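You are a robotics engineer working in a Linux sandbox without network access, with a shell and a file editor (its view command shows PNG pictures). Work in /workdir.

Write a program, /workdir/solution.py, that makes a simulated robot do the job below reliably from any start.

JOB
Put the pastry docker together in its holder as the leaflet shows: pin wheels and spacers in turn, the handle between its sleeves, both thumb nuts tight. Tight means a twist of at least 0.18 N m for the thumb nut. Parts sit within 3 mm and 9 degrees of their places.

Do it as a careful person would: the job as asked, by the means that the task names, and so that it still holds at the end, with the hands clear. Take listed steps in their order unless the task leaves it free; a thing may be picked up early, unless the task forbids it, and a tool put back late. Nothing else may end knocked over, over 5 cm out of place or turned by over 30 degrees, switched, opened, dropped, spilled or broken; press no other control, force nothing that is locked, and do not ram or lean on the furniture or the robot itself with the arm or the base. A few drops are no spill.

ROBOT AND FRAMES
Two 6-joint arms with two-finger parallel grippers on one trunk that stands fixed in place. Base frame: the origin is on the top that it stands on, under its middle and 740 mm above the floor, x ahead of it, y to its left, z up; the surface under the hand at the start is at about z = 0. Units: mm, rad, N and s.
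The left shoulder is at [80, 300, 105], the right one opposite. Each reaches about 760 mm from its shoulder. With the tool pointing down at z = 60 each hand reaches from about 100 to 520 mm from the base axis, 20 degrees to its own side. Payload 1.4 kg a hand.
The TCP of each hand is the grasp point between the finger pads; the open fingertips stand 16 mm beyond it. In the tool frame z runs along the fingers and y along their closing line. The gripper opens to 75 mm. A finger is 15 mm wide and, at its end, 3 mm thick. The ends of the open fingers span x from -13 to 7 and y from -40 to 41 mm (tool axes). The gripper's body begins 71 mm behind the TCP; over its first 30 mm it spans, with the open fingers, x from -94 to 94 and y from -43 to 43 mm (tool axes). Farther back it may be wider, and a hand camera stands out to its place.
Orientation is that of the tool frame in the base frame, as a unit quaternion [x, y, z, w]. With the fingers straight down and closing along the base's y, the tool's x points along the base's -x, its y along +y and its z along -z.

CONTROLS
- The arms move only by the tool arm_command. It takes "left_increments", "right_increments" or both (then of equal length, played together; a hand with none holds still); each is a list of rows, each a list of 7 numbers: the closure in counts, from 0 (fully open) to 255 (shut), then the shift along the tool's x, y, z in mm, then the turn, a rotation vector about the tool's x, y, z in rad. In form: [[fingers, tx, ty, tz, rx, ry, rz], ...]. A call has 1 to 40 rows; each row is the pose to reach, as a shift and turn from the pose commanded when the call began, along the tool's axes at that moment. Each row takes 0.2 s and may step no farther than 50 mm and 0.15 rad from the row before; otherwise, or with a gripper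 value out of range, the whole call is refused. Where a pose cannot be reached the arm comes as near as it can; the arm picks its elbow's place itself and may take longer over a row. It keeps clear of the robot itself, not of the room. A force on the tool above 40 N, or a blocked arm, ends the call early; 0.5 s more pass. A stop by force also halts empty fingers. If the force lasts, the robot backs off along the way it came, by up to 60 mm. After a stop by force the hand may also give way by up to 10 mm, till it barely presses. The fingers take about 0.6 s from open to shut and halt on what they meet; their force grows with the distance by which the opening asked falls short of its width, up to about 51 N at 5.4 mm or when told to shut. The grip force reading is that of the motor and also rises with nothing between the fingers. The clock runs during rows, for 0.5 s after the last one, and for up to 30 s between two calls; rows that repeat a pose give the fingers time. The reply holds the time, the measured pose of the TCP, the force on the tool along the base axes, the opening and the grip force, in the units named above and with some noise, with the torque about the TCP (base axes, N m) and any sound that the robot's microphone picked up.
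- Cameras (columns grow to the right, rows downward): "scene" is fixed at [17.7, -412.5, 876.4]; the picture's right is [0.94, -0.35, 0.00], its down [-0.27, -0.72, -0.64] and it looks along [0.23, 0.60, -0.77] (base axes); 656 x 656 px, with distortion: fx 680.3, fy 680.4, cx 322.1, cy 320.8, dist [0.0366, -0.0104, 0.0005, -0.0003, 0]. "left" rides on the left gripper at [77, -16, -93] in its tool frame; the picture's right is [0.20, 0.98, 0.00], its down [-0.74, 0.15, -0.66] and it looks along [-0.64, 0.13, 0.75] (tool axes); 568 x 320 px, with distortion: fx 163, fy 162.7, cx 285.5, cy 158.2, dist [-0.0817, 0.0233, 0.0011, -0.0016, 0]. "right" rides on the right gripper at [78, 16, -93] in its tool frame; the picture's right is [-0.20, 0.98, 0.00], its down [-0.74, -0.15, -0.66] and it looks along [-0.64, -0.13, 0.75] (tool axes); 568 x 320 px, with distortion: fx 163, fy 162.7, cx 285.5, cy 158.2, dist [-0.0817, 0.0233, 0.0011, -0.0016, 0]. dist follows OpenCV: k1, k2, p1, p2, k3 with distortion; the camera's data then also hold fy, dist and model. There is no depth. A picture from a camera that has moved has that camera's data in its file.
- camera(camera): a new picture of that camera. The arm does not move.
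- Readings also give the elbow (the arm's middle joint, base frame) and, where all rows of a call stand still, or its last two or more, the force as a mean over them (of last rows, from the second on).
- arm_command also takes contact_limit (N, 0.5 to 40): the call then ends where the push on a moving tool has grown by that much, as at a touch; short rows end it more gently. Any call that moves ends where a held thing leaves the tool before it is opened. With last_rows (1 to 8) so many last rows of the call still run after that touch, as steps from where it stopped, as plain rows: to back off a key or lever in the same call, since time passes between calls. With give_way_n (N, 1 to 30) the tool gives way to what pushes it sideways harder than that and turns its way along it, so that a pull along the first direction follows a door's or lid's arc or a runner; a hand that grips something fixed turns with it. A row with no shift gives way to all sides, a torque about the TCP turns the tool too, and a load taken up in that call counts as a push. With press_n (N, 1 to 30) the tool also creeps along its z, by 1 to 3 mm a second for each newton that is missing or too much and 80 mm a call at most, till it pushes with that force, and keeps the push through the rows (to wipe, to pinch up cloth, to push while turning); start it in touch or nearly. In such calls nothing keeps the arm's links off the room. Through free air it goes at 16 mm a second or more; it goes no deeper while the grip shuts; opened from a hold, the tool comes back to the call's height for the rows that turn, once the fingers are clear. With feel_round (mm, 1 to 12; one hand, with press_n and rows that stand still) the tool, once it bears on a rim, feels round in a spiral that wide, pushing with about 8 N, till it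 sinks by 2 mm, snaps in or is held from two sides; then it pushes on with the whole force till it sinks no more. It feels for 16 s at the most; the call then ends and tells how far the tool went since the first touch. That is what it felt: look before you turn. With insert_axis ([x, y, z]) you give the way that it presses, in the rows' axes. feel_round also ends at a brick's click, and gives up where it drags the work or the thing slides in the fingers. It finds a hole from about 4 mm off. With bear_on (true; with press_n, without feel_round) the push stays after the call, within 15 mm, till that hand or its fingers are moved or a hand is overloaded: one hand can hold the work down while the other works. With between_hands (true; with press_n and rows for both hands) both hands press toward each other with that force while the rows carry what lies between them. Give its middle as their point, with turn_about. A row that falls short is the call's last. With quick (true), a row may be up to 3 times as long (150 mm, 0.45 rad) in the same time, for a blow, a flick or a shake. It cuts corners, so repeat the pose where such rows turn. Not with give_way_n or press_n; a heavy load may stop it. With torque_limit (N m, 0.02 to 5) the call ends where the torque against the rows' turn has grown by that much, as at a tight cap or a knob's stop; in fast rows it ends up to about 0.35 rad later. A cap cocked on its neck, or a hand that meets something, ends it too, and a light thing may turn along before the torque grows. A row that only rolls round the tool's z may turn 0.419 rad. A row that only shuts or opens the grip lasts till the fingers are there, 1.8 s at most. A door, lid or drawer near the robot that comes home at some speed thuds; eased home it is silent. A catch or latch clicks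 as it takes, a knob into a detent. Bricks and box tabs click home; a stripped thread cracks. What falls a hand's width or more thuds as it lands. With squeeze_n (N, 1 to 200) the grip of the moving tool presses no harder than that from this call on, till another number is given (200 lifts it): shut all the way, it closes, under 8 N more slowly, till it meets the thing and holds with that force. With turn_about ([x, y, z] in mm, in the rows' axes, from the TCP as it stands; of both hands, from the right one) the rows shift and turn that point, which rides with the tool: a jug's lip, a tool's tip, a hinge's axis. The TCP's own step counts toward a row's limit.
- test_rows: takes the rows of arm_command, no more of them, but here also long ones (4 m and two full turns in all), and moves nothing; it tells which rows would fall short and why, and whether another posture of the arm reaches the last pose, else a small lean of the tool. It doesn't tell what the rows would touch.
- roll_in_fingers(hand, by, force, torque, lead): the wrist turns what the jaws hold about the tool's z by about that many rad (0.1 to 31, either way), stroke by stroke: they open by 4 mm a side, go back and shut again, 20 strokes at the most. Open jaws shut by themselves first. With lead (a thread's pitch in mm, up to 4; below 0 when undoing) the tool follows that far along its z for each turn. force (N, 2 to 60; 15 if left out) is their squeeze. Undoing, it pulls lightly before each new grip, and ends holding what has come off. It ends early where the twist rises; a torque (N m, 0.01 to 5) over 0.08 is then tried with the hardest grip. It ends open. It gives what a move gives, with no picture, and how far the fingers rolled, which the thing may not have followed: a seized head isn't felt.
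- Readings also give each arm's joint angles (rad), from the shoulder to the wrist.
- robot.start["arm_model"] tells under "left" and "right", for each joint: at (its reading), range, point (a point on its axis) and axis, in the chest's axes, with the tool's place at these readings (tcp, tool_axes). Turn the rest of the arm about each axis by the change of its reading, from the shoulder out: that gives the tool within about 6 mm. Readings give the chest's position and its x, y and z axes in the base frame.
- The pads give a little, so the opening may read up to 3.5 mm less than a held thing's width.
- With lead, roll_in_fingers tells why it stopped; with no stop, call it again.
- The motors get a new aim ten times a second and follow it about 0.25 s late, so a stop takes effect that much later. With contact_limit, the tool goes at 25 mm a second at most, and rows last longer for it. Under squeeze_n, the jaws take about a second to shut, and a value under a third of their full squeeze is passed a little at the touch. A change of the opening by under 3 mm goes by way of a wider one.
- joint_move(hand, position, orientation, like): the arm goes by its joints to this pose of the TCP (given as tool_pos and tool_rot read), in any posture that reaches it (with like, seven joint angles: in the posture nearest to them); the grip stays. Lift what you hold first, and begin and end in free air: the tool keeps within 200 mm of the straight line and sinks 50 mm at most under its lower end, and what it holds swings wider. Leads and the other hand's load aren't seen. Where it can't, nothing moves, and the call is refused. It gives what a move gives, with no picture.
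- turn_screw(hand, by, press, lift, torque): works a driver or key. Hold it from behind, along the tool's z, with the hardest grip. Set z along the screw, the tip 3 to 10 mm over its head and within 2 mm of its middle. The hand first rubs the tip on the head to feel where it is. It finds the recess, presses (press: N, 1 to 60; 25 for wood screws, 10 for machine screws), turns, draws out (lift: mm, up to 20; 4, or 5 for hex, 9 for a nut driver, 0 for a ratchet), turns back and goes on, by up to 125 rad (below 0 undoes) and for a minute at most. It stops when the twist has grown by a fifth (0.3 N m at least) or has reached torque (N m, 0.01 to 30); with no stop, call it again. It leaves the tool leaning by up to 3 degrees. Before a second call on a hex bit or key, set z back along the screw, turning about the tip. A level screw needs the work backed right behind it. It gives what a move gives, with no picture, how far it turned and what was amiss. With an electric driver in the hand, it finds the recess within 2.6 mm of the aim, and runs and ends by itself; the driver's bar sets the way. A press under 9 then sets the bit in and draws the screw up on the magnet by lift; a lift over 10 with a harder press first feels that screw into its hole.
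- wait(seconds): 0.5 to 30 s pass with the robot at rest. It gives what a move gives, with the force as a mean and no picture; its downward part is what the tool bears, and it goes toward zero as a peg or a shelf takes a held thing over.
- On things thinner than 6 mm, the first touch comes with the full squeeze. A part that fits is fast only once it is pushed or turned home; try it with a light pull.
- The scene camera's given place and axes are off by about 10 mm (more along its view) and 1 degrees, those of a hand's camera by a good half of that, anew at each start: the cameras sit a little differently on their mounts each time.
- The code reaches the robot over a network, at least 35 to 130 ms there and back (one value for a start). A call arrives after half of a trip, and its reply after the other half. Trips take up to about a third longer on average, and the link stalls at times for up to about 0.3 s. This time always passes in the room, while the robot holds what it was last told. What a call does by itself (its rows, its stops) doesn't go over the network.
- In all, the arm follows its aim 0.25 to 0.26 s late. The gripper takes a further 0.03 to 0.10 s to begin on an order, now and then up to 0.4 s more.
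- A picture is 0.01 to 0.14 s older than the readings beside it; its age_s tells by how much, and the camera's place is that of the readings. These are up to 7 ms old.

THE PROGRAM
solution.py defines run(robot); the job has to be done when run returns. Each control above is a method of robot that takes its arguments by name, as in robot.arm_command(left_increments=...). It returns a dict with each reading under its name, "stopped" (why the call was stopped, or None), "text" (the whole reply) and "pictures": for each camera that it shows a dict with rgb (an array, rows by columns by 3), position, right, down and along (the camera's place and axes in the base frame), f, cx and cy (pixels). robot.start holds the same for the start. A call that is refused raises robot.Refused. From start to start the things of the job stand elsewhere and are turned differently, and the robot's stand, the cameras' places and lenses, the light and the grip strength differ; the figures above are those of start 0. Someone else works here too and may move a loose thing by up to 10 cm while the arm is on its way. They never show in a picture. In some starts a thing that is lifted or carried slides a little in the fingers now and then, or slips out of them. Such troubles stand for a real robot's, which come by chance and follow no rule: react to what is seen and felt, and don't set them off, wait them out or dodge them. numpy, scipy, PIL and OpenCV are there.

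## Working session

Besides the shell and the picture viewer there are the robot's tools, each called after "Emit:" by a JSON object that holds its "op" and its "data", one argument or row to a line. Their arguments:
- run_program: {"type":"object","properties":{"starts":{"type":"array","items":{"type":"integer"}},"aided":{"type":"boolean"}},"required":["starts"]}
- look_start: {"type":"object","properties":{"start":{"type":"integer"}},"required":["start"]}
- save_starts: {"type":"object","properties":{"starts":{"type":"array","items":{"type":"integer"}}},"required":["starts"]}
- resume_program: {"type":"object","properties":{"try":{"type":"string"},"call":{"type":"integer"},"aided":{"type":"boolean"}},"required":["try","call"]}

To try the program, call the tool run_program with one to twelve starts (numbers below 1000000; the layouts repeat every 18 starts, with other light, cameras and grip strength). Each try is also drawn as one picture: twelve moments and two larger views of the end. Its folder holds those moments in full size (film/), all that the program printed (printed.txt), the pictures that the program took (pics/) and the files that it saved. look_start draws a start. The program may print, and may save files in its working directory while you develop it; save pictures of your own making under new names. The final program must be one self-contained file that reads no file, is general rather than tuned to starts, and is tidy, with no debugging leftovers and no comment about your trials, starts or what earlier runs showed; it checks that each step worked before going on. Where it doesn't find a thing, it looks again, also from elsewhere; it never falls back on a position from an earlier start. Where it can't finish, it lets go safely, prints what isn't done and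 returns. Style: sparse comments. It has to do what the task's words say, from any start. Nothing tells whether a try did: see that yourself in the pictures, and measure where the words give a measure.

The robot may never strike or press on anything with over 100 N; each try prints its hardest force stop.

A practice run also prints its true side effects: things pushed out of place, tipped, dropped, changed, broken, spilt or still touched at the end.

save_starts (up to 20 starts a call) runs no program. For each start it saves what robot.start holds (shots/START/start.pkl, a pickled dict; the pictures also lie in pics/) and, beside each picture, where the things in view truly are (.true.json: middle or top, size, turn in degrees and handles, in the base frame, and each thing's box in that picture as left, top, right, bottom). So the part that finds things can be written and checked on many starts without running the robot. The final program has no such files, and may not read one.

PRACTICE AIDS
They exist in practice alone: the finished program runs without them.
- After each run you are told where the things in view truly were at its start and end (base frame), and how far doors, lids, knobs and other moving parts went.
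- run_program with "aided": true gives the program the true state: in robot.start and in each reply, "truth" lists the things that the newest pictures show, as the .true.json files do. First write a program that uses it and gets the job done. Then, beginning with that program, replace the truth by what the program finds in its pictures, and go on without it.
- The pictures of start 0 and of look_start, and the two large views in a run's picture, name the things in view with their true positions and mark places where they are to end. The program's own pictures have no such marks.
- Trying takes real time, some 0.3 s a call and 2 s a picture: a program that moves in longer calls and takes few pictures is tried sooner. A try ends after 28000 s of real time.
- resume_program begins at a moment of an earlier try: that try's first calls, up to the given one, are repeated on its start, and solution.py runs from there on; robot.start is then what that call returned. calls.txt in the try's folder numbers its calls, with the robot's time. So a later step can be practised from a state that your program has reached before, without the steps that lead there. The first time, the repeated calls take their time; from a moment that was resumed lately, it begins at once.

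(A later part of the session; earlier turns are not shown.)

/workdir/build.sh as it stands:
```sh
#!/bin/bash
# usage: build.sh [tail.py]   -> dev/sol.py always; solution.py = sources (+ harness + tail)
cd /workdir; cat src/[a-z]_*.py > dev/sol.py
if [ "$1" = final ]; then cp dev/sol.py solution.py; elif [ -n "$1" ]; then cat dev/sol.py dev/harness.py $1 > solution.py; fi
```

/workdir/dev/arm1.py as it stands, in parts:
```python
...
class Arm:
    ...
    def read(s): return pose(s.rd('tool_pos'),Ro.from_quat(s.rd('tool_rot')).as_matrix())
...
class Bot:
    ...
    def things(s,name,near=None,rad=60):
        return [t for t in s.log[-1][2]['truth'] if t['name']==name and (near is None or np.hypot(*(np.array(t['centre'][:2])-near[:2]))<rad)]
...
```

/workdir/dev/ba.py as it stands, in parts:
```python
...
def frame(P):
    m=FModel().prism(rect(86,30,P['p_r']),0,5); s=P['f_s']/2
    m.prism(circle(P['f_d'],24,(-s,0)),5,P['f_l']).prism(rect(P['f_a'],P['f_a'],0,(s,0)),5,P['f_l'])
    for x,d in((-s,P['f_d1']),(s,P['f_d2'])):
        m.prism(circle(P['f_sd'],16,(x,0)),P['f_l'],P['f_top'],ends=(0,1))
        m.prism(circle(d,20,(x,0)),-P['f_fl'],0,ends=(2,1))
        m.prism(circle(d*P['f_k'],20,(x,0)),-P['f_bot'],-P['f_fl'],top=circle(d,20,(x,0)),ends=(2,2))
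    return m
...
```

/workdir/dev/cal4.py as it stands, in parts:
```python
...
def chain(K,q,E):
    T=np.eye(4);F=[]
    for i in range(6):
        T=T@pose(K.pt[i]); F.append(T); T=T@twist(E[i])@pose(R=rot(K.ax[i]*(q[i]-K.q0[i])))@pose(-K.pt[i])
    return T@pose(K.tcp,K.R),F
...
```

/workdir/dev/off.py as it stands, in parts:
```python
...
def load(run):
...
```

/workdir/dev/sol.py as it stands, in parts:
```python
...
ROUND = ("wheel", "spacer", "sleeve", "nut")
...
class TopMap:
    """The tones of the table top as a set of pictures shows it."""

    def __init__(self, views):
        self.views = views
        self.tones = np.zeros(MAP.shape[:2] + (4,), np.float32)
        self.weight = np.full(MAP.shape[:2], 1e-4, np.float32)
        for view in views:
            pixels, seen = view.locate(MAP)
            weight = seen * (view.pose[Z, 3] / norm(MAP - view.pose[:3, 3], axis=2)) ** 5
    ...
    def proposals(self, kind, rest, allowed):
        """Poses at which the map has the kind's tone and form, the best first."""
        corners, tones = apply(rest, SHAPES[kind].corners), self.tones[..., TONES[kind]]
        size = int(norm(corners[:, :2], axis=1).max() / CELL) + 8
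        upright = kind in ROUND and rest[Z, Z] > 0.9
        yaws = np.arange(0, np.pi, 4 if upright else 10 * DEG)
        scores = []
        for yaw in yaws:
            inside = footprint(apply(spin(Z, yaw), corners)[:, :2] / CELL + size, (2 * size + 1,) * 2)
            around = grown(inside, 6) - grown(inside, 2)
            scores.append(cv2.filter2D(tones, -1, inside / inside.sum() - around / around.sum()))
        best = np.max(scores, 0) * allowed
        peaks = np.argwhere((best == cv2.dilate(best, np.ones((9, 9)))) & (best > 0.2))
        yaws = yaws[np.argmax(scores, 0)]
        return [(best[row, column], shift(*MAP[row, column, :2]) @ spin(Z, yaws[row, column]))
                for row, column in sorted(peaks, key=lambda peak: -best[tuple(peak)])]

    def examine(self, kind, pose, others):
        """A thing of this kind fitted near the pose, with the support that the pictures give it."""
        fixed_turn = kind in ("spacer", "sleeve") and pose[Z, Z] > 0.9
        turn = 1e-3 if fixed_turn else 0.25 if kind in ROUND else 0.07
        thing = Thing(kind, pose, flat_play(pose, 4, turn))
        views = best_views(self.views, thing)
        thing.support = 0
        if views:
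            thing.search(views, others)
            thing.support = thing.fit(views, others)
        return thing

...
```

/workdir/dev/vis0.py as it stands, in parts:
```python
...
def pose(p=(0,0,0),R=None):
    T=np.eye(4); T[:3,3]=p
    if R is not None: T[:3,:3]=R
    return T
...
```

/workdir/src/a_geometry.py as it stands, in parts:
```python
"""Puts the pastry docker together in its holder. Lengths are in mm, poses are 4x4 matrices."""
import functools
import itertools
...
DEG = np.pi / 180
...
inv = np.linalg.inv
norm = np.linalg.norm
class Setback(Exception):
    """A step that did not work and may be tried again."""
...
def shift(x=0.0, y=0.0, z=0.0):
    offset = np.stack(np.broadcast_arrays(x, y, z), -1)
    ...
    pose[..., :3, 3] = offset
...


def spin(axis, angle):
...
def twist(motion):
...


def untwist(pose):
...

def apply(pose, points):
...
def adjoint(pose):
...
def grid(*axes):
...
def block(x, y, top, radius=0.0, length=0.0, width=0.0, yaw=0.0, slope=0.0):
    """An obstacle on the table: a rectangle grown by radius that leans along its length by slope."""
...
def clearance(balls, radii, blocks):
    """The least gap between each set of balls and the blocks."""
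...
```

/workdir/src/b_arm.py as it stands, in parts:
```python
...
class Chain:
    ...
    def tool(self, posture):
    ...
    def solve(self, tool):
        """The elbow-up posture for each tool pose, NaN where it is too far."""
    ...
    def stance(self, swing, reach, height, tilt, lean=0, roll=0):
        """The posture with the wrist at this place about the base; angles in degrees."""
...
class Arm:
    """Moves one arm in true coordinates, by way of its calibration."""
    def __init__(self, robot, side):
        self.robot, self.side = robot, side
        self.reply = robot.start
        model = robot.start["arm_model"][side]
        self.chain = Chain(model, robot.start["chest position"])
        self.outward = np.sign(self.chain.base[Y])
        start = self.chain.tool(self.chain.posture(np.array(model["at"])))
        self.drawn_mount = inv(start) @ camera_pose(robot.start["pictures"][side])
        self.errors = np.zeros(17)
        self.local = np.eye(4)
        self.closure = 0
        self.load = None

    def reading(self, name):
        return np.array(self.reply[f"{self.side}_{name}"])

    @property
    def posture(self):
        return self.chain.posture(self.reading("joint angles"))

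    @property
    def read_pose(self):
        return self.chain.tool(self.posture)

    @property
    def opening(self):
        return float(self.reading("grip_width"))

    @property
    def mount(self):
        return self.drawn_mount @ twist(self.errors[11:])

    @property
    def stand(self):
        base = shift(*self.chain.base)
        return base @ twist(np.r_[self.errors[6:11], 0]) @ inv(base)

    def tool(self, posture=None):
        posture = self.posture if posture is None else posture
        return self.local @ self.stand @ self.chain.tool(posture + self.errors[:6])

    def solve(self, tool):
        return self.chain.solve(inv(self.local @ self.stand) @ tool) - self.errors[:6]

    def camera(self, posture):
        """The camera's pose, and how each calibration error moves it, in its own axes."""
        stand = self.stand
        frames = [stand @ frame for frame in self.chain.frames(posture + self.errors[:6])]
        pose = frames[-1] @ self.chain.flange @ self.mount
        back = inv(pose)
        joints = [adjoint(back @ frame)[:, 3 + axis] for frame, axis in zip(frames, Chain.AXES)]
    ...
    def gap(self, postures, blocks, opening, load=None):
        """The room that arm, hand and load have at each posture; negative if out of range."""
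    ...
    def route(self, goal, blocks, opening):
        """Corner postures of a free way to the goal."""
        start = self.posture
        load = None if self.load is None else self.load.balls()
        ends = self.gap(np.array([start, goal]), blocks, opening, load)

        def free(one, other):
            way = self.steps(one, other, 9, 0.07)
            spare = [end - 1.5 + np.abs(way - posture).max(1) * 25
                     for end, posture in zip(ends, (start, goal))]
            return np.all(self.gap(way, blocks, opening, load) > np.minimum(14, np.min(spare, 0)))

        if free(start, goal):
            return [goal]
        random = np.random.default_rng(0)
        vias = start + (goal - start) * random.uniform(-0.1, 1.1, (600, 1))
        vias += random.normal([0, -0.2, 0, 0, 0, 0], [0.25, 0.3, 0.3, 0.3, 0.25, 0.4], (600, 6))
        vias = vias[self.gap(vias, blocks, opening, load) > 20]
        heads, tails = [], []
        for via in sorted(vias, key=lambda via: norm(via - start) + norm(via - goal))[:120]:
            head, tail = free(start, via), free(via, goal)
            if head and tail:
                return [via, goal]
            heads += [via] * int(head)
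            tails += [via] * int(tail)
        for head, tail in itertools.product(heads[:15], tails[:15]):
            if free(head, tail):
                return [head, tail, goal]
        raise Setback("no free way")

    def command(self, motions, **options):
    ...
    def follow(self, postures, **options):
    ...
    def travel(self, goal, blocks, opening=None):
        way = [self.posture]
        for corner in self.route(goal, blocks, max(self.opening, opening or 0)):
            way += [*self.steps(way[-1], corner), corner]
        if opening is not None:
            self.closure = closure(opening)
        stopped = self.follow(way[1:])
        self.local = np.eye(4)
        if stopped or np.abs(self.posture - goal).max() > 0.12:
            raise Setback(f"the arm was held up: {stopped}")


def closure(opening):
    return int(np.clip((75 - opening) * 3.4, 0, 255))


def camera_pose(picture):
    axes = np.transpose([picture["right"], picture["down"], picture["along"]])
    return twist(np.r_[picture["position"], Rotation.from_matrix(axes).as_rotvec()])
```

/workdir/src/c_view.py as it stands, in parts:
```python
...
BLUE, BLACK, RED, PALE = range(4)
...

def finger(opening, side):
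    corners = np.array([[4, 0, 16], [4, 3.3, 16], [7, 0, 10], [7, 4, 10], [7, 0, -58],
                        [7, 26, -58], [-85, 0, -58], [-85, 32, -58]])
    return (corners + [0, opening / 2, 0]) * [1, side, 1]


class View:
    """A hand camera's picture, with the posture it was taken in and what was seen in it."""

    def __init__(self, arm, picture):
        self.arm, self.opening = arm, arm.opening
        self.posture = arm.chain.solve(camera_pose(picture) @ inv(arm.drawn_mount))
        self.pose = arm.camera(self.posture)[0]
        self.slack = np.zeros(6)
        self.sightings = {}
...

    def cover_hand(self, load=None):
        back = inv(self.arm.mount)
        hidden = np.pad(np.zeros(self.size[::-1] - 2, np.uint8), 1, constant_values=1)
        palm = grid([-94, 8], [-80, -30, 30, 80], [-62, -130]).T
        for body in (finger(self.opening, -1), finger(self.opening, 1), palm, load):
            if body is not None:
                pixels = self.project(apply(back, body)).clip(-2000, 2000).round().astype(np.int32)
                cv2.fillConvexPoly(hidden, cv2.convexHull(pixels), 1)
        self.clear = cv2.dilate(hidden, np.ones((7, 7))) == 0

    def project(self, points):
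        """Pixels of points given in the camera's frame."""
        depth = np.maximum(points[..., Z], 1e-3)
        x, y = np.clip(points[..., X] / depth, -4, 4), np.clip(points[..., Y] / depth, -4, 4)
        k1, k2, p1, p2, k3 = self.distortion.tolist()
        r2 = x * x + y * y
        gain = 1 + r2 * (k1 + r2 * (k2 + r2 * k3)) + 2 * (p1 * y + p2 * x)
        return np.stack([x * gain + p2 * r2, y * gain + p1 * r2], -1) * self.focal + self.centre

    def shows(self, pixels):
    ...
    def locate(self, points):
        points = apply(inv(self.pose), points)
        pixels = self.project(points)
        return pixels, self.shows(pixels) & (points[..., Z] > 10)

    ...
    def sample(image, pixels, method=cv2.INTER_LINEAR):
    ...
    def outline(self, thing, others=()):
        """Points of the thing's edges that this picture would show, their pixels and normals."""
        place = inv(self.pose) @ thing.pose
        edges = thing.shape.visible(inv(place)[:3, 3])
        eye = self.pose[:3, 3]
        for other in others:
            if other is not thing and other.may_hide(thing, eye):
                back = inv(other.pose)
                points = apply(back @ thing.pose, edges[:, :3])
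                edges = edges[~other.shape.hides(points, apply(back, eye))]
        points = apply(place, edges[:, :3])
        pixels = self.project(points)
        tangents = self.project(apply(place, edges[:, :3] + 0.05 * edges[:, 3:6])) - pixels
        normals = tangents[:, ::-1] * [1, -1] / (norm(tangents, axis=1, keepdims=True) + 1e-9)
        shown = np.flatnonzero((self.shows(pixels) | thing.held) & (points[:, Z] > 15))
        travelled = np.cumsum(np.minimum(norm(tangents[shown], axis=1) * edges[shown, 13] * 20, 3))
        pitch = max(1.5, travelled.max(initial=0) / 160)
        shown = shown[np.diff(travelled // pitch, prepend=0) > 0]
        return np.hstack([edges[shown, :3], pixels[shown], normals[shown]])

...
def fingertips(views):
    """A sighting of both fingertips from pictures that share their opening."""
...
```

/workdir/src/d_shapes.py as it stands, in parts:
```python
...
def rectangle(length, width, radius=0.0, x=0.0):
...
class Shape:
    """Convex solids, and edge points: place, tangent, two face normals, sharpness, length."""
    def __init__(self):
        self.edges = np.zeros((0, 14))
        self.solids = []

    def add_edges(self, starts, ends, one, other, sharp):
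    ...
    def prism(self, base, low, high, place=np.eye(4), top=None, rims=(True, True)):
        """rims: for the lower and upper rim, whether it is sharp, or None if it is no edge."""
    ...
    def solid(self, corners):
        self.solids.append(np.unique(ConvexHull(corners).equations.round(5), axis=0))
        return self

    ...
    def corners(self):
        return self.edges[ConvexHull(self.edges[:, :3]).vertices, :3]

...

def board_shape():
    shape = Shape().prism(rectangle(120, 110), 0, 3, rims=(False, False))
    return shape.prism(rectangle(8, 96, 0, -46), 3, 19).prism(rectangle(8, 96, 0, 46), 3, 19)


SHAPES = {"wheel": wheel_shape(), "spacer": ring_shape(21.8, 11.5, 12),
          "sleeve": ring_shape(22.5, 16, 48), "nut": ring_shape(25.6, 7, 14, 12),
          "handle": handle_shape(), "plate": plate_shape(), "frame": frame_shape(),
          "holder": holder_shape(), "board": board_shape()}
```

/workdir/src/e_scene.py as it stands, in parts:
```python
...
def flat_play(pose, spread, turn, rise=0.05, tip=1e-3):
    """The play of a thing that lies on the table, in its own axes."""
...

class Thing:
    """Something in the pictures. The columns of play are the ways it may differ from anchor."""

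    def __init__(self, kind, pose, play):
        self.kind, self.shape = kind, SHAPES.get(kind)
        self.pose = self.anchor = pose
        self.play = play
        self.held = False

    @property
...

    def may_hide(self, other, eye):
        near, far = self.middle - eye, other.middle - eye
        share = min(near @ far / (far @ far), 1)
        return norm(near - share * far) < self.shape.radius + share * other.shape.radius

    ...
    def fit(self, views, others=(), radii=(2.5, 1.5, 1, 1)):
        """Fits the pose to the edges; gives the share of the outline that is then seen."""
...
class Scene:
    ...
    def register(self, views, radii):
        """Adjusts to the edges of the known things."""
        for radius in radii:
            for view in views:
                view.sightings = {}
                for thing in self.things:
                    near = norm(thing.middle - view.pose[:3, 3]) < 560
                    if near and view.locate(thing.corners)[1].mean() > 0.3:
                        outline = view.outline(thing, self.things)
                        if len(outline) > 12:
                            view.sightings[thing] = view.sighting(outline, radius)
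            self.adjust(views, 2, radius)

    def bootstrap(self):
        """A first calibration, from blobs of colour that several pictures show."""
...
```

```bash
cd /workdir; grep -h "G=" dev/e[1-9].py dev/e1[01].py | cut -c1-200 | head -8; python3 - <<'E'
s=open('src/a_geometry.py').read()
s=s.replace('import functools','import copy\nimport functools')
open('src/a_geometry.py','w').write(s)

s=open('src/b_arm.py').read()
s=s.replace("load = None if self.load is None else self.load.balls()","load = None if self.load is None else self.load.balls")
s=s.replace('''        self.load = None

''','''        self.load = None
        self.rest = self.posture

''')
s=s.replace('''            raise Setback(f"the arm was held up: {stopped}")
''','''            raise Setback(f"the arm was held up: {stopped}")

    def slide(self, goal, stride=16, **options):
        start = self.tool()
        motion = untwist(inv(start) @ goal)
        count = int(max(norm(motion[:3]) / stride, norm(motion[3:]) / 0.1)) + 1
        shares = np.minimum(np.arange(1, count + 2) / count, 1)
        if self.follow(self.solve(start @ twist(np.outer(shares, motion))), **options):
            raise Setback(f"the hand was held up: {self.reply['stopped']}")

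    def settle(self, goal, tolerance=0.5, tries=4):
        """Takes out what the soft joints leave of a move."""
        for _ in range(tries):
            miss = untwist(inv(self.tool()) @ goal)
            if norm(miss[:3]) < tolerance and norm(miss[3:]) < 0.012:
                return
            if norm(miss[:3]) > 15 or norm(miss[3:]) > 0.14 or self.command([0.75 * miss]):
                raise Setback("the hand did not get to its place")

    def set_fingers(self, opening, **options):
        self.closure = closure(opening)
        self.command(np.zeros((1, 6)), **options)

    @property
    def down(self):
        return (-self.tool()[Z, :3]).tolist()

    def press(self, force, rows):
        """Creeps straight down till the hand bears with this force or the rows are over."""
        if self.command(np.zeros((rows, 6)), press_n=force, insert_axis=self.down):
            raise Setback(f"the press was stopped: {self.reply['stopped']}")
''')
open('src/b_arm.py','w').write(s)

s=open('src/c_view.py').read()
s=s.replace("(self.shows(pixels) | thing.held)","self.shows(pixels)")
a=s.index('    def cover_hand'); b=s.index('    def project')
s=s[:a]+'''    def without(self, bodies):
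        """Which pixels are clear of these convex bodies, given in the camera's frame."""
        hidden = np.pad(np.zeros(self.size[::-1] - 2, np.uint8), 1, constant_values=1)
        for body in bodies:
            pixels = self.project(body[body[:, Z] > 1]).clip(-2000, 2000).round().astype(np.int32)
            if len(pixels) > 2:
                cv2.fillConvexPoly(hidden, cv2.convexHull(pixels), 1)
        return cv2.dilate(hidden, np.ones((7, 7))) == 0

    def cover_hand(self, load=()):
        back = inv(self.arm.mount)
        self.clear = self.without([apply(back, body) for body in [*hand_bodies(self.opening), *load]])

'''+s[b:]
a=s.index('def finger(opening'); b=s.index('class View')
s=s[:a]+'''def hand_bodies(opening):
    """The corners of the two fingers and of the palm, in the tool frame."""
    finger = np.array([[4, 0, 16.5], [4, 3.5, 16.5], [7.5, 0, 10], [7.5, 4.5, 10], [7.5, 0, -58],
                       [7.5, 26, -58], [-85, 0, -58], [-85, 32, -58]]) + [0, opening / 2, 0]
    return finger, finger * [1, -1, 1], grid([-94, 8], [-80, -30, 30, 80], [-62, -130]).T


'''+s[b:]
open('src/c_view.py','w').write(s)

s=open('src/d_shapes.py').read()
a=s.index('def board_shape'); b=s.index('SHAPES =')
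s=s[:a]+'''def rack_shape(length, width, rail, spacing, height):
    shape = Shape().prism(rectangle(length, width), 0, 4.5)
    for x in (-spacing / 2, spacing / 2):
        shape.prism(rectangle(6, rail, 0, x), 4.5, height)
    return shape


'''+s[b:]
s=s.replace('"board": board_shape()}','"board": rack_shape(118, 108, 100, 90, 19),\n          "rack": rack_shape(76, 50, 38, 30, 13)}\nROUND = ("wheel", "spacer", "sleeve", "nut")')
s=s.replace('''        self.solids = []
''','''        self.solids, self.bodies = [], []
''').replace('''        self.solids.append(np.unique''','''        self.bodies.append(corners)
        self.solids.append(np.unique''')
s=s.replace("        return self.edges[ConvexHull(self.edges[:, :3]).vertices, :3]","        corners = np.vstack(self.bodies)\n        return corners[ConvexHull(corners).vertices]")
open('src/d_shapes.py','w').write(s)

s=open('src/e_scene.py').read()
s=s.replace("        self.held = False\n","        self.landmark = True\n        self.support = 0\n")
s=s.replace('''    def may_hide''','''    @property
    def upright(self):
        return self.kind in ROUND and self.pose[Z, Z] > 0.8

    @property
    def bodies(self):
        bodies = [self.shape.corners] if self.kind in ("wheel", "handle") else self.shape.bodies
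        return [apply(self.pose, body) for body in bodies]

    @property
    def balls(self):
        points = apply(self.pose, self.shape.edges[:, :3])
        return np.insert(points[np.unique(points // 20, axis=0, return_index=True)[1]], 3, 5, 1)

    @property
    def blocks(self):
        if self.upright:
            corners = self.corners
            radius = norm(corners[:, :2] - self.middle[:2], axis=1).max()
            return [block(*self.middle[:2], corners[:, Z].max(), radius)]
        return [block_round(body, body[:, Z].max()) for body in self.bodies]

    def hold_at(self, pose, play):
        self.pose = self.anchor = pose
        self.play = play

    def may_hide''')
s=s.replace('''                    if near and view''','''                    if near and thing.landmark and view''')
s=s.replace('''class Thing:''','''def block_round(points, top):
    (x, y), (length, width), angle = cv2.minAreaRect(points[:, :2].astype(np.float32))
    return block(x, y, top, 0, length, width, angle * DEG)


class Thing:''')
open('src/e_scene.py','w').write(s)
E
cat > src/f_find.py <<'E'


# Finding things

CELL = 2.5
MAP = np.stack(np.meshgrid(np.arange(60, 680, CELL), np.arange(-720, 900, CELL), 8.0,
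                           indexing="ij"), -1)[:, :, 0]
ON_SIDE = spin(X, -np.pi / 2)
COUNTS = {"holder": 1, "board": 1, "frame": 1, "plate": 1, "handle": 1, "wheel": 5, "spacer": 4,
          "sleeve": 2, "nut": 2}
TONES = {"spacer": BLUE, "sleeve": BLACK, "nut": BLACK, "handle": RED}
RESTS = {"wheel": [shift()], "holder": [shift()], "board": [shift()],
         "spacer": [shift(), shift(0, -6, 11) @ ON_SIDE],
         "sleeve": [shift(), shift(0, -24, 11.3) @ ON_SIDE],
         "nut": [shift(), shift(0, -7, 12.4) @ ON_SIDE],
         "handle": [shift(-59), shift(-59, -12, 12) @ ON_SIDE],
         "plate": [shift(z=13), shift()],
         "frame": [shift(0, -64, 15) @ spin(X, -94.8 * DEG) @ spin(Z, turn) for turn in (0, np.pi)]}


def footprint(corners, size):
    rim = cv2.convexHull((corners[:, ::-1] * 16).round().astype(np.int32))
    return cv2.fillConvexPoly(np.zeros(size, np.float32), rim, 1, shift=4)


def grown(mask, cells):
    return cv2.dilate(mask, cv2.getStructuringElement(cv2.MORPH_ELLIPSE, (2 * cells + 1,) * 2))


def covered(things, cells):
    mask = np.zeros(MAP.shape[:2], np.float32)
    for thing in things:
        mask += footprint((thing.corners - MAP[0, 0])[:, :2] / CELL, mask.shape)
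    return grown(mask, cells) > 0


def patches(mask):
    count, labels = cv2.connectedComponents(mask.astype(np.uint8))
    return [MAP[labels == label] for label in range(1, count)]


def best_views(views, thing, count=4):
    corners, middle = thing.corners, thing.middle
    sharpness = [view.locate(corners)[1].mean() ** 3 * view.pose[Z, 3]
                 / norm(view.pose[:3, 3] - middle) ** 2 for view in views]
    return [views[i] for i in np.argsort(sharpness)[::-1][:count]
            if sharpness[i] > max(0.4 * max(sharpness), 3e-4)]


def examine(kind, pose, views, others, spread=4.0):
    """A thing of this kind fitted near the pose, with the support that the pictures give it."""
    found = Thing(kind, pose, None)
    views = best_views(views, found)
    turn = {"wheel": 0.15, "nut": 0.2}.get(kind, 1e-3) if found.upright else 0.02 * spread
    for phase in (0, 15 * DEG, 30 * DEG)[:(1 + 2 * (kind == "wheel")) * bool(views)]:
        thing = Thing(kind, pose @ spin(Z, phase), flat_play(pose, spread, turn))
        thing.search(views, others)
        thing.support = thing.fit(views, others)
        found = max(found, thing, key=lambda each: each.support)
    return found


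class TopMap:
    """The tones of the table top as a set of pictures shows it."""

    def __init__(self, views, tall=()):
        self.views = views
        self.tones = np.zeros(MAP.shape[:2] + (4,), np.float32)
        total = np.full(MAP.shape[:2], 1e-4, np.float32)
        for view in views:
            pixels, seen = view.locate(MAP)
            clear = view.without([apply(inv(view.pose), thing.corners) for thing in tall])
            weight = seen * (view.pose[Z, 3] / norm(MAP - view.pose[:3, 3], axis=2)) ** 5
            weight *= view.sample(clear.astype(np.float32), pixels)
            self.tones += weight[..., None] * view.sample(view.tones(), pixels)
            total += weight
        self.tones /= total[..., None]

    def leaflets(self):
        """Blocks for the leaflets, which stand at the back and lean away."""
        taken = cv2.morphologyEx((self.tones.sum(2) > 0.6).astype(np.uint8), cv2.MORPH_CLOSE, np.ones((3, 3)))
        wide = cv2.morphologyEx(taken, cv2.MORPH_OPEN, np.ones((3, 75)))
        blocks = []
        for patch in patches(taken & grown(wide, 4)):
            if patch[:, X].max() > 620 and len(patch) > 1500:
                foot = patch[patch[:, X] < patch[:, X].min() + 45]
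                yaw = (block_round(foot, 0)[6] + np.pi / 4) % (np.pi / 2) - np.pi / 4
                foot = apply(spin(Z, -yaw), foot)
                (near, right, _), (_, left, _) = foot.min(0), foot.max(0)
                middle = apply(spin(Z, yaw), [near + 156, (left + right) / 2, 0])
                blocks.append(block(*middle[:2], 300, 0, 300, left - right + 6, yaw, 0.25))
        return blocks

    def clutter(self, things, blocks):
        """Blocks for whatever else stands on the table."""
        taken = (self.tones.sum(2) > 0.45) & ~covered(things, 20) & (clearance(MAP[:, :, None], 0, blocks) > 45)
        taken = cv2.morphologyEx(taken.astype(np.uint8), cv2.MORPH_OPEN, np.ones((7, 7)))
        return [block_round(patch, 62) for patch in patches(taken) if patch[:, X].max() > 130]

    def proposals(self, kind, rest, allowed):
        """Poses at which the map has the kind's tone and form, the best first."""
        corners, tones = apply(rest, SHAPES[kind].corners), self.tones[..., TONES.get(kind, PALE)]
        size = int(norm(corners[:, :2], axis=1).max() / CELL) + 8
        yaws = np.arange(0, np.pi, 4 if kind in ROUND and rest[Z, Z] > 0.9 else 10 * DEG)
        scores = []
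        for yaw in yaws:
            rim, shape = apply(spin(Z, yaw), corners)[:, :2] / CELL, (2 * size + 1,) * 2
            whole = footprint(rim + size, shape)
            core = footprint(rim * 0.65 + size, shape) if kind == "wheel" else whole
            around = grown(whole, 6) - grown(whole, 2)
            scores.append(cv2.filter2D(tones, -1, core / core.sum() - 1.3 * around / around.sum()))
        best, yaws = np.max(scores, 0), yaws[np.argmax(scores, 0)]
        peaks = np.argwhere((best == cv2.dilate(best, np.ones((9, 9)))) & (best > 0.15) & allowed)
        return [shift(*MAP[row, column, :2]) @ spin(Z, yaws[row, column])
                for row, column in sorted(peaks, key=lambda peak: -best[tuple(peak)])]

    def poses(self, kind, count, allowed, things, fallen):
        poses = [board.pose @ spin(Z, turn) @ shift(0, -72, 24) @ ON_SIDE
                 for board in things if kind == "frame" and board.kind == "board"
                 for turn in (np.pi / 2, -np.pi / 2)]
        for rest in RESTS[kind] if fallen else RESTS[kind][:kind != "frame"]:
            for spot in self.proposals(kind, rest, allowed)[:count + 3]:
                turns = {"handle": (0, np.pi), "frame": (0, np.pi), "board": (0, np.pi / 2),
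                         "holder": (np.pi * (spot[Y, X] > 0),)}.get(kind, (0,))
                poses += [spot @ spin(Z, turn) @ rest for turn in turns]
        return poses

    def complete(self, things, kinds, blocks, fallen=False):
        """Adds to things those of these kinds that it lacks and the pictures show."""
        open_ground = clearance(MAP[:, :, None], 0, blocks) > 5
        for kind in kinds:
            missing = COUNTS[kind] - sum(thing.kind == kind for thing in things)
            if missing <= 0:
                continue
            bases = {"frame": "board", "plate": "rack"}
            rivals = [thing for thing in things if thing.kind != bases.get(kind) and thing.landmark]
            poses = self.poses(kind, missing, open_ground & ~covered(rivals, 1), things, fallen)
            spread = 7 if kind == "board" else 4
            found = [examine(kind, pose, self.views, things, spread) for pose in poses]
            taken = []
            for thing in sorted(found, key=lambda thing: -thing.support):
                alone = all(norm(thing.middle - other.middle) > 22 for other in taken)
                if alone and len(taken) < missing and thing.support > (0.33 if kind == "board" else 0.42):
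                    thing.hold_at(thing.pose, thing.play * 3)
                    taken.append(thing)
            things += taken
E
cat > src/g_table.py <<'E'


# The work place

INNER_STANCES = [(0, 210, 330, 15, 0, 70), (-5, 300, 340, 25, 0, 45), (0, 210, 330, 15, 0, 0),
                 (-10, 230, 360, 25, -30, 80), (-15, 310, 330, 20, -20, 95),
                 (-45, 260, 350, 20, -25, 90), (-50, 330, 350, 30, 0, 40), (-70, 220, 330, 15, 0, 0),
                 (-35, 190, 300, 5, 0, 0), (-68, 300, 350, 20, 25, -90),
                 (-45, 330, 330, 20, 20, -95), (-25, 300, 330, 15, 25, -90),
                 (-20, 230, 360, 25, 30, -80)]
OUTER_STANCES = [(20, 230, 360, 25, -30, 80), (25, 300, 330, 15, -20, 90), (35, 200, 300, 5, 0, 0),
                 (55, 300, 330, 15, -25, 90), (70, 220, 330, 15, 0, 0), (85, 250, 350, 20, -25, 90)]


class Table(Scene):
    """Knows what stands where, and moves the arms among it to look."""

    def __init__(self, robot):
        super().__init__([Arm(robot, side) for side in ("left", "right")])
        self.robot = robot
        self.fixed = [block(930, 0, 900, 0, 1000, 3000, 0, 0.25)]
        self.floor = 85
        self.sides = [-420, 420]
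        self.active = None

    def obstacles(self, arm, without=()):
        other = self.arms[arm is self.arms[0]]
        base, hand = other.chain.base, other.tool(other.rest)[:3, 3]
        x, y, _ = hand - base
        blocks = [block(0, 0, 900, 30), block(0, 0, 70, 60), block(1190, 0, 900, 0, 1000, 3000),
                  block(*(base + hand)[:2] / 2, 900, 100, np.hypot(x, y), 0, np.arctan2(y, x))]
        blocks += [block(0, side + np.sign(side) * 500, 900, 0, 3000, 1000) for side in self.sides]
        return blocks + self.fixed + [each for thing in self.things if thing not in without
                                      for each in thing.blocks]

    def go(self, arm, posture, opening=None):
        if self.active not in (None, arm):
            self.park(self.active)
        self.active = arm
        arm.travel(posture, self.obstacles(arm) + [block(0, 0, self.floor, 0, 3000, 3000)], opening)

    def stances(self, arm, rows, room=12):
        """Those of the stances, mirrored to the arm's side, that are free."""
        mirror = [arm.outward, 1, 1, 1, arm.outward, arm.outward]
        postures = np.array([arm.chain.stance(*np.multiply(row, mirror)) for row in rows])
        return list(postures[arm.gap(postures, self.obstacles(arm), 75) > room])

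    def park(self, arm):
        free = self.stances(arm, [(swing, 170, 340, 10, 0, 0) for swing in range(60, -21, -20)])
        if not free:
            raise Setback("no room to put the arm aside")
        self.go(arm, free[0])
        arm.rest, self.active = free[0], None

    def picture(self, arm):
        arm.reply = self.robot.wait(seconds=0.6)
        return View(arm, self.robot.camera(camera=arm.side)["pictures"][arm.side])

    def sweep(self, arm, postures):
        views = []
        for posture in postures:
            try:
                self.go(arm, posture, (75, 30)[len(views) % 2])
                views.append(self.picture(arm))
            except Setback:
                continue
        return views

    def missing(self):
        return [kind for kind, count in COUNTS.items()
                if sum(thing.kind == kind for thing in self.things) < count]

    def widen(self):
        """The arms may go a little beyond the outermost part: the walls are farther."""
        spots = np.array([thing.corners[:, Y].mean() for thing in self.things] + [0])
        self.sides = [min(self.sides[0], spots.min() - 200), max(self.sides[1], spots.max() + 125)]

    def take_stock(self):
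        top = TopMap(self.views)
        leaflets = top.leaflets()
        for _ in range(2):
            top.complete(self.things, self.missing(), leaflets)
            self.register(self.views, (2.5, 1.5, 1))
            if not self.missing():
                break
        self.fixed = leaflets + top.clutter(self.things, leaflets)
        self.widen()

    def survey(self):
        """Calibrates both arms and finds the parts, from pictures taken all over the table."""
        self.park(self.arms[0])
        for arm in self.arms[::-1]:
            views = self.sweep(arm, self.stances(arm, INNER_STANCES))
            if len(views) < 8:
                raise Setback("the table could not be looked over")
            self.views += views
            self.tips += [(views[first], fingertips(views[first::2])) for first in (0, 1)]
        self.bootstrap()
        self.take_stock()
        visited = []
        for arm in self.arms * 3:
            outermost = max([thing.middle[Y] * arm.outward for thing in self.things], default=0)
            fresh = [posture for posture in self.stances(arm, OUTER_STANCES)
                     if not any(np.allclose(posture, other) for other in visited)]
            if fresh and (self.missing() or outermost > 480):
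                visited += fresh
                self.views += self.sweep(arm, fresh)
                self.register(self.views, (3, 1.5))
                self.take_stock()
        self.views, self.calibrated, self.floor = [], True, 0
        for thing in list(self.things):
            self.note(thing, thing.pose)
            if thing.kind == "plate":
                rack = shift(z=-13) @ thing.pose
                self.things.append(Thing("rack", rack, flat_play(rack, 1, 0.02)))

    @staticmethod
    def note(thing, pose):
        thing.hold_at(pose, flat_play(pose, 0.6, 0.01))

    def look(self, arm):
        """A picture that fixes where the hand truly is, and how it holds its load."""
        view = self.picture(arm)
        if arm.load is not None:
            self.measure_load(view, arm.load)
            view.cover_hand(arm.load.bodies)
        self.register([view], (4, 2.5, 1.5, 1))
        arm.local = view.pose @ inv(arm.camera(view.posture)[0])
        return view

    @staticmethod
    def measure_load(view, load):
        close = copy.copy(view)
        close.pose, close.clear = view.arm.mount, view.without([])
        hand = Thing(None, shift(), None)
        hand.shape = Shape()
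        for body in hand_bodies(view.opening):
            hand.shape.solid(body)
        pads, own = adjoint(inv(load.pose) @ shift(z=9)), np.eye(6)[:, 5:]
        spins = {"wheel": 0.15, "nut": 0.03, "spacer": 1e-3, "sleeve": 1e-3}
        best = None
        for slide, pivot in ((1.5, 0.04), (5, 0.2)):
            play = np.hstack([pads * [slide, 0.4, slide, 0.015, pivot, 0.015], own * spins.get(load.kind, 0)])
            trial = Thing(load.kind, load.pose, play)
            trial.search([close], [hand], 1200)
            trial.support = trial.fit([close], [hand])
            if best is None or trial.support > best.support + 0.06:
                best = trial
        load.pose, load.support = best.pose, best.support

    def refind(self, thing, view):
        """Fits a thing anew near its known place; tells whether it is still there."""
        others = [other for other in self.things if other is not thing]
        found = max((examine(thing.kind, thing.pose, [view], others, spread) for spread in (2, 6)),
                    key=lambda each: each.support)
        thing.support = found.support
        if found.support > 0.4:
            self.note(thing, found.pose)
        return found.support > 0.4

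    def search(self, kind, near, views=()):
        """Looks for a thing that is gone from its place, first around near, then everywhere."""
        views, count = list(views), len(self.things)
        tall = [thing for thing in self.things if thing.middle[Z] > 30]
        stops = [(arm, posture) for arm in self.arms
                 for posture in self.stances(arm, INNER_STANCES + OUTER_STANCES)]

        def distance(stop):
            camera = stop[0].camera(stop[1])[0]
            spot = camera[:3, 3] - camera[:3, Z] * camera[Z, 3] / min(camera[Z, Z], -0.7) / 2
            return norm((spot - near)[:2]) + 120 * (stop[0] is not self.active)

        while stops:
            for _ in range(min(len(stops), 2 if len(views) < 4 else 4)):
                arm, posture = stops.pop(np.argmin([distance(stop) for stop in stops]))
                self.go(arm, posture, 75)
                views.append(self.look(arm))
            TopMap(views[-12:], tall).complete(self.things, [kind], self.fixed, True)
            for thing in self.things[count:]:
                self.note(thing, thing.pose)
            if len(self.things) > count:
                return self.widen()
        raise Setback(f"no {kind} was found")
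E
./build.sh
```

```text
    G=pose([28,0,45],np.eye(3)); t=40
                G=pose([45,0,12.4],Rx(l)@aim(flip,t))@pose([-2,0,-7])
    best.sort(key=lambda x:-x[0]); print([x[:4] for x in best[:6]]); G=best[0][4]; T=H0@G
    G=inv(H0)@R.true(); R.go(up(T,100)); b.cam('right'); b.tell('docker handle'); at=lambda z:up(H1,z)@G
                G=pose([0,0,2.5],aim(flip,t))@pose([-2,0,-8])
    best.sort(key=lambda x:-x[0]); print([x[:3] for x in best[:6]]); G=best[0][3]; T=H0@G
    G=inv(H0)@L.true(); L.go(up(T,80)); b.cam('left'); b.tell('cheek plate'); at=lambda z:up(H1,z)@G
    P=[450,-94]; G=pose([0,0,7],aim(0,30))@pose([-1,0,-10.5]); H0=pose([*P,0],Rz(10)); T=H0@G
```

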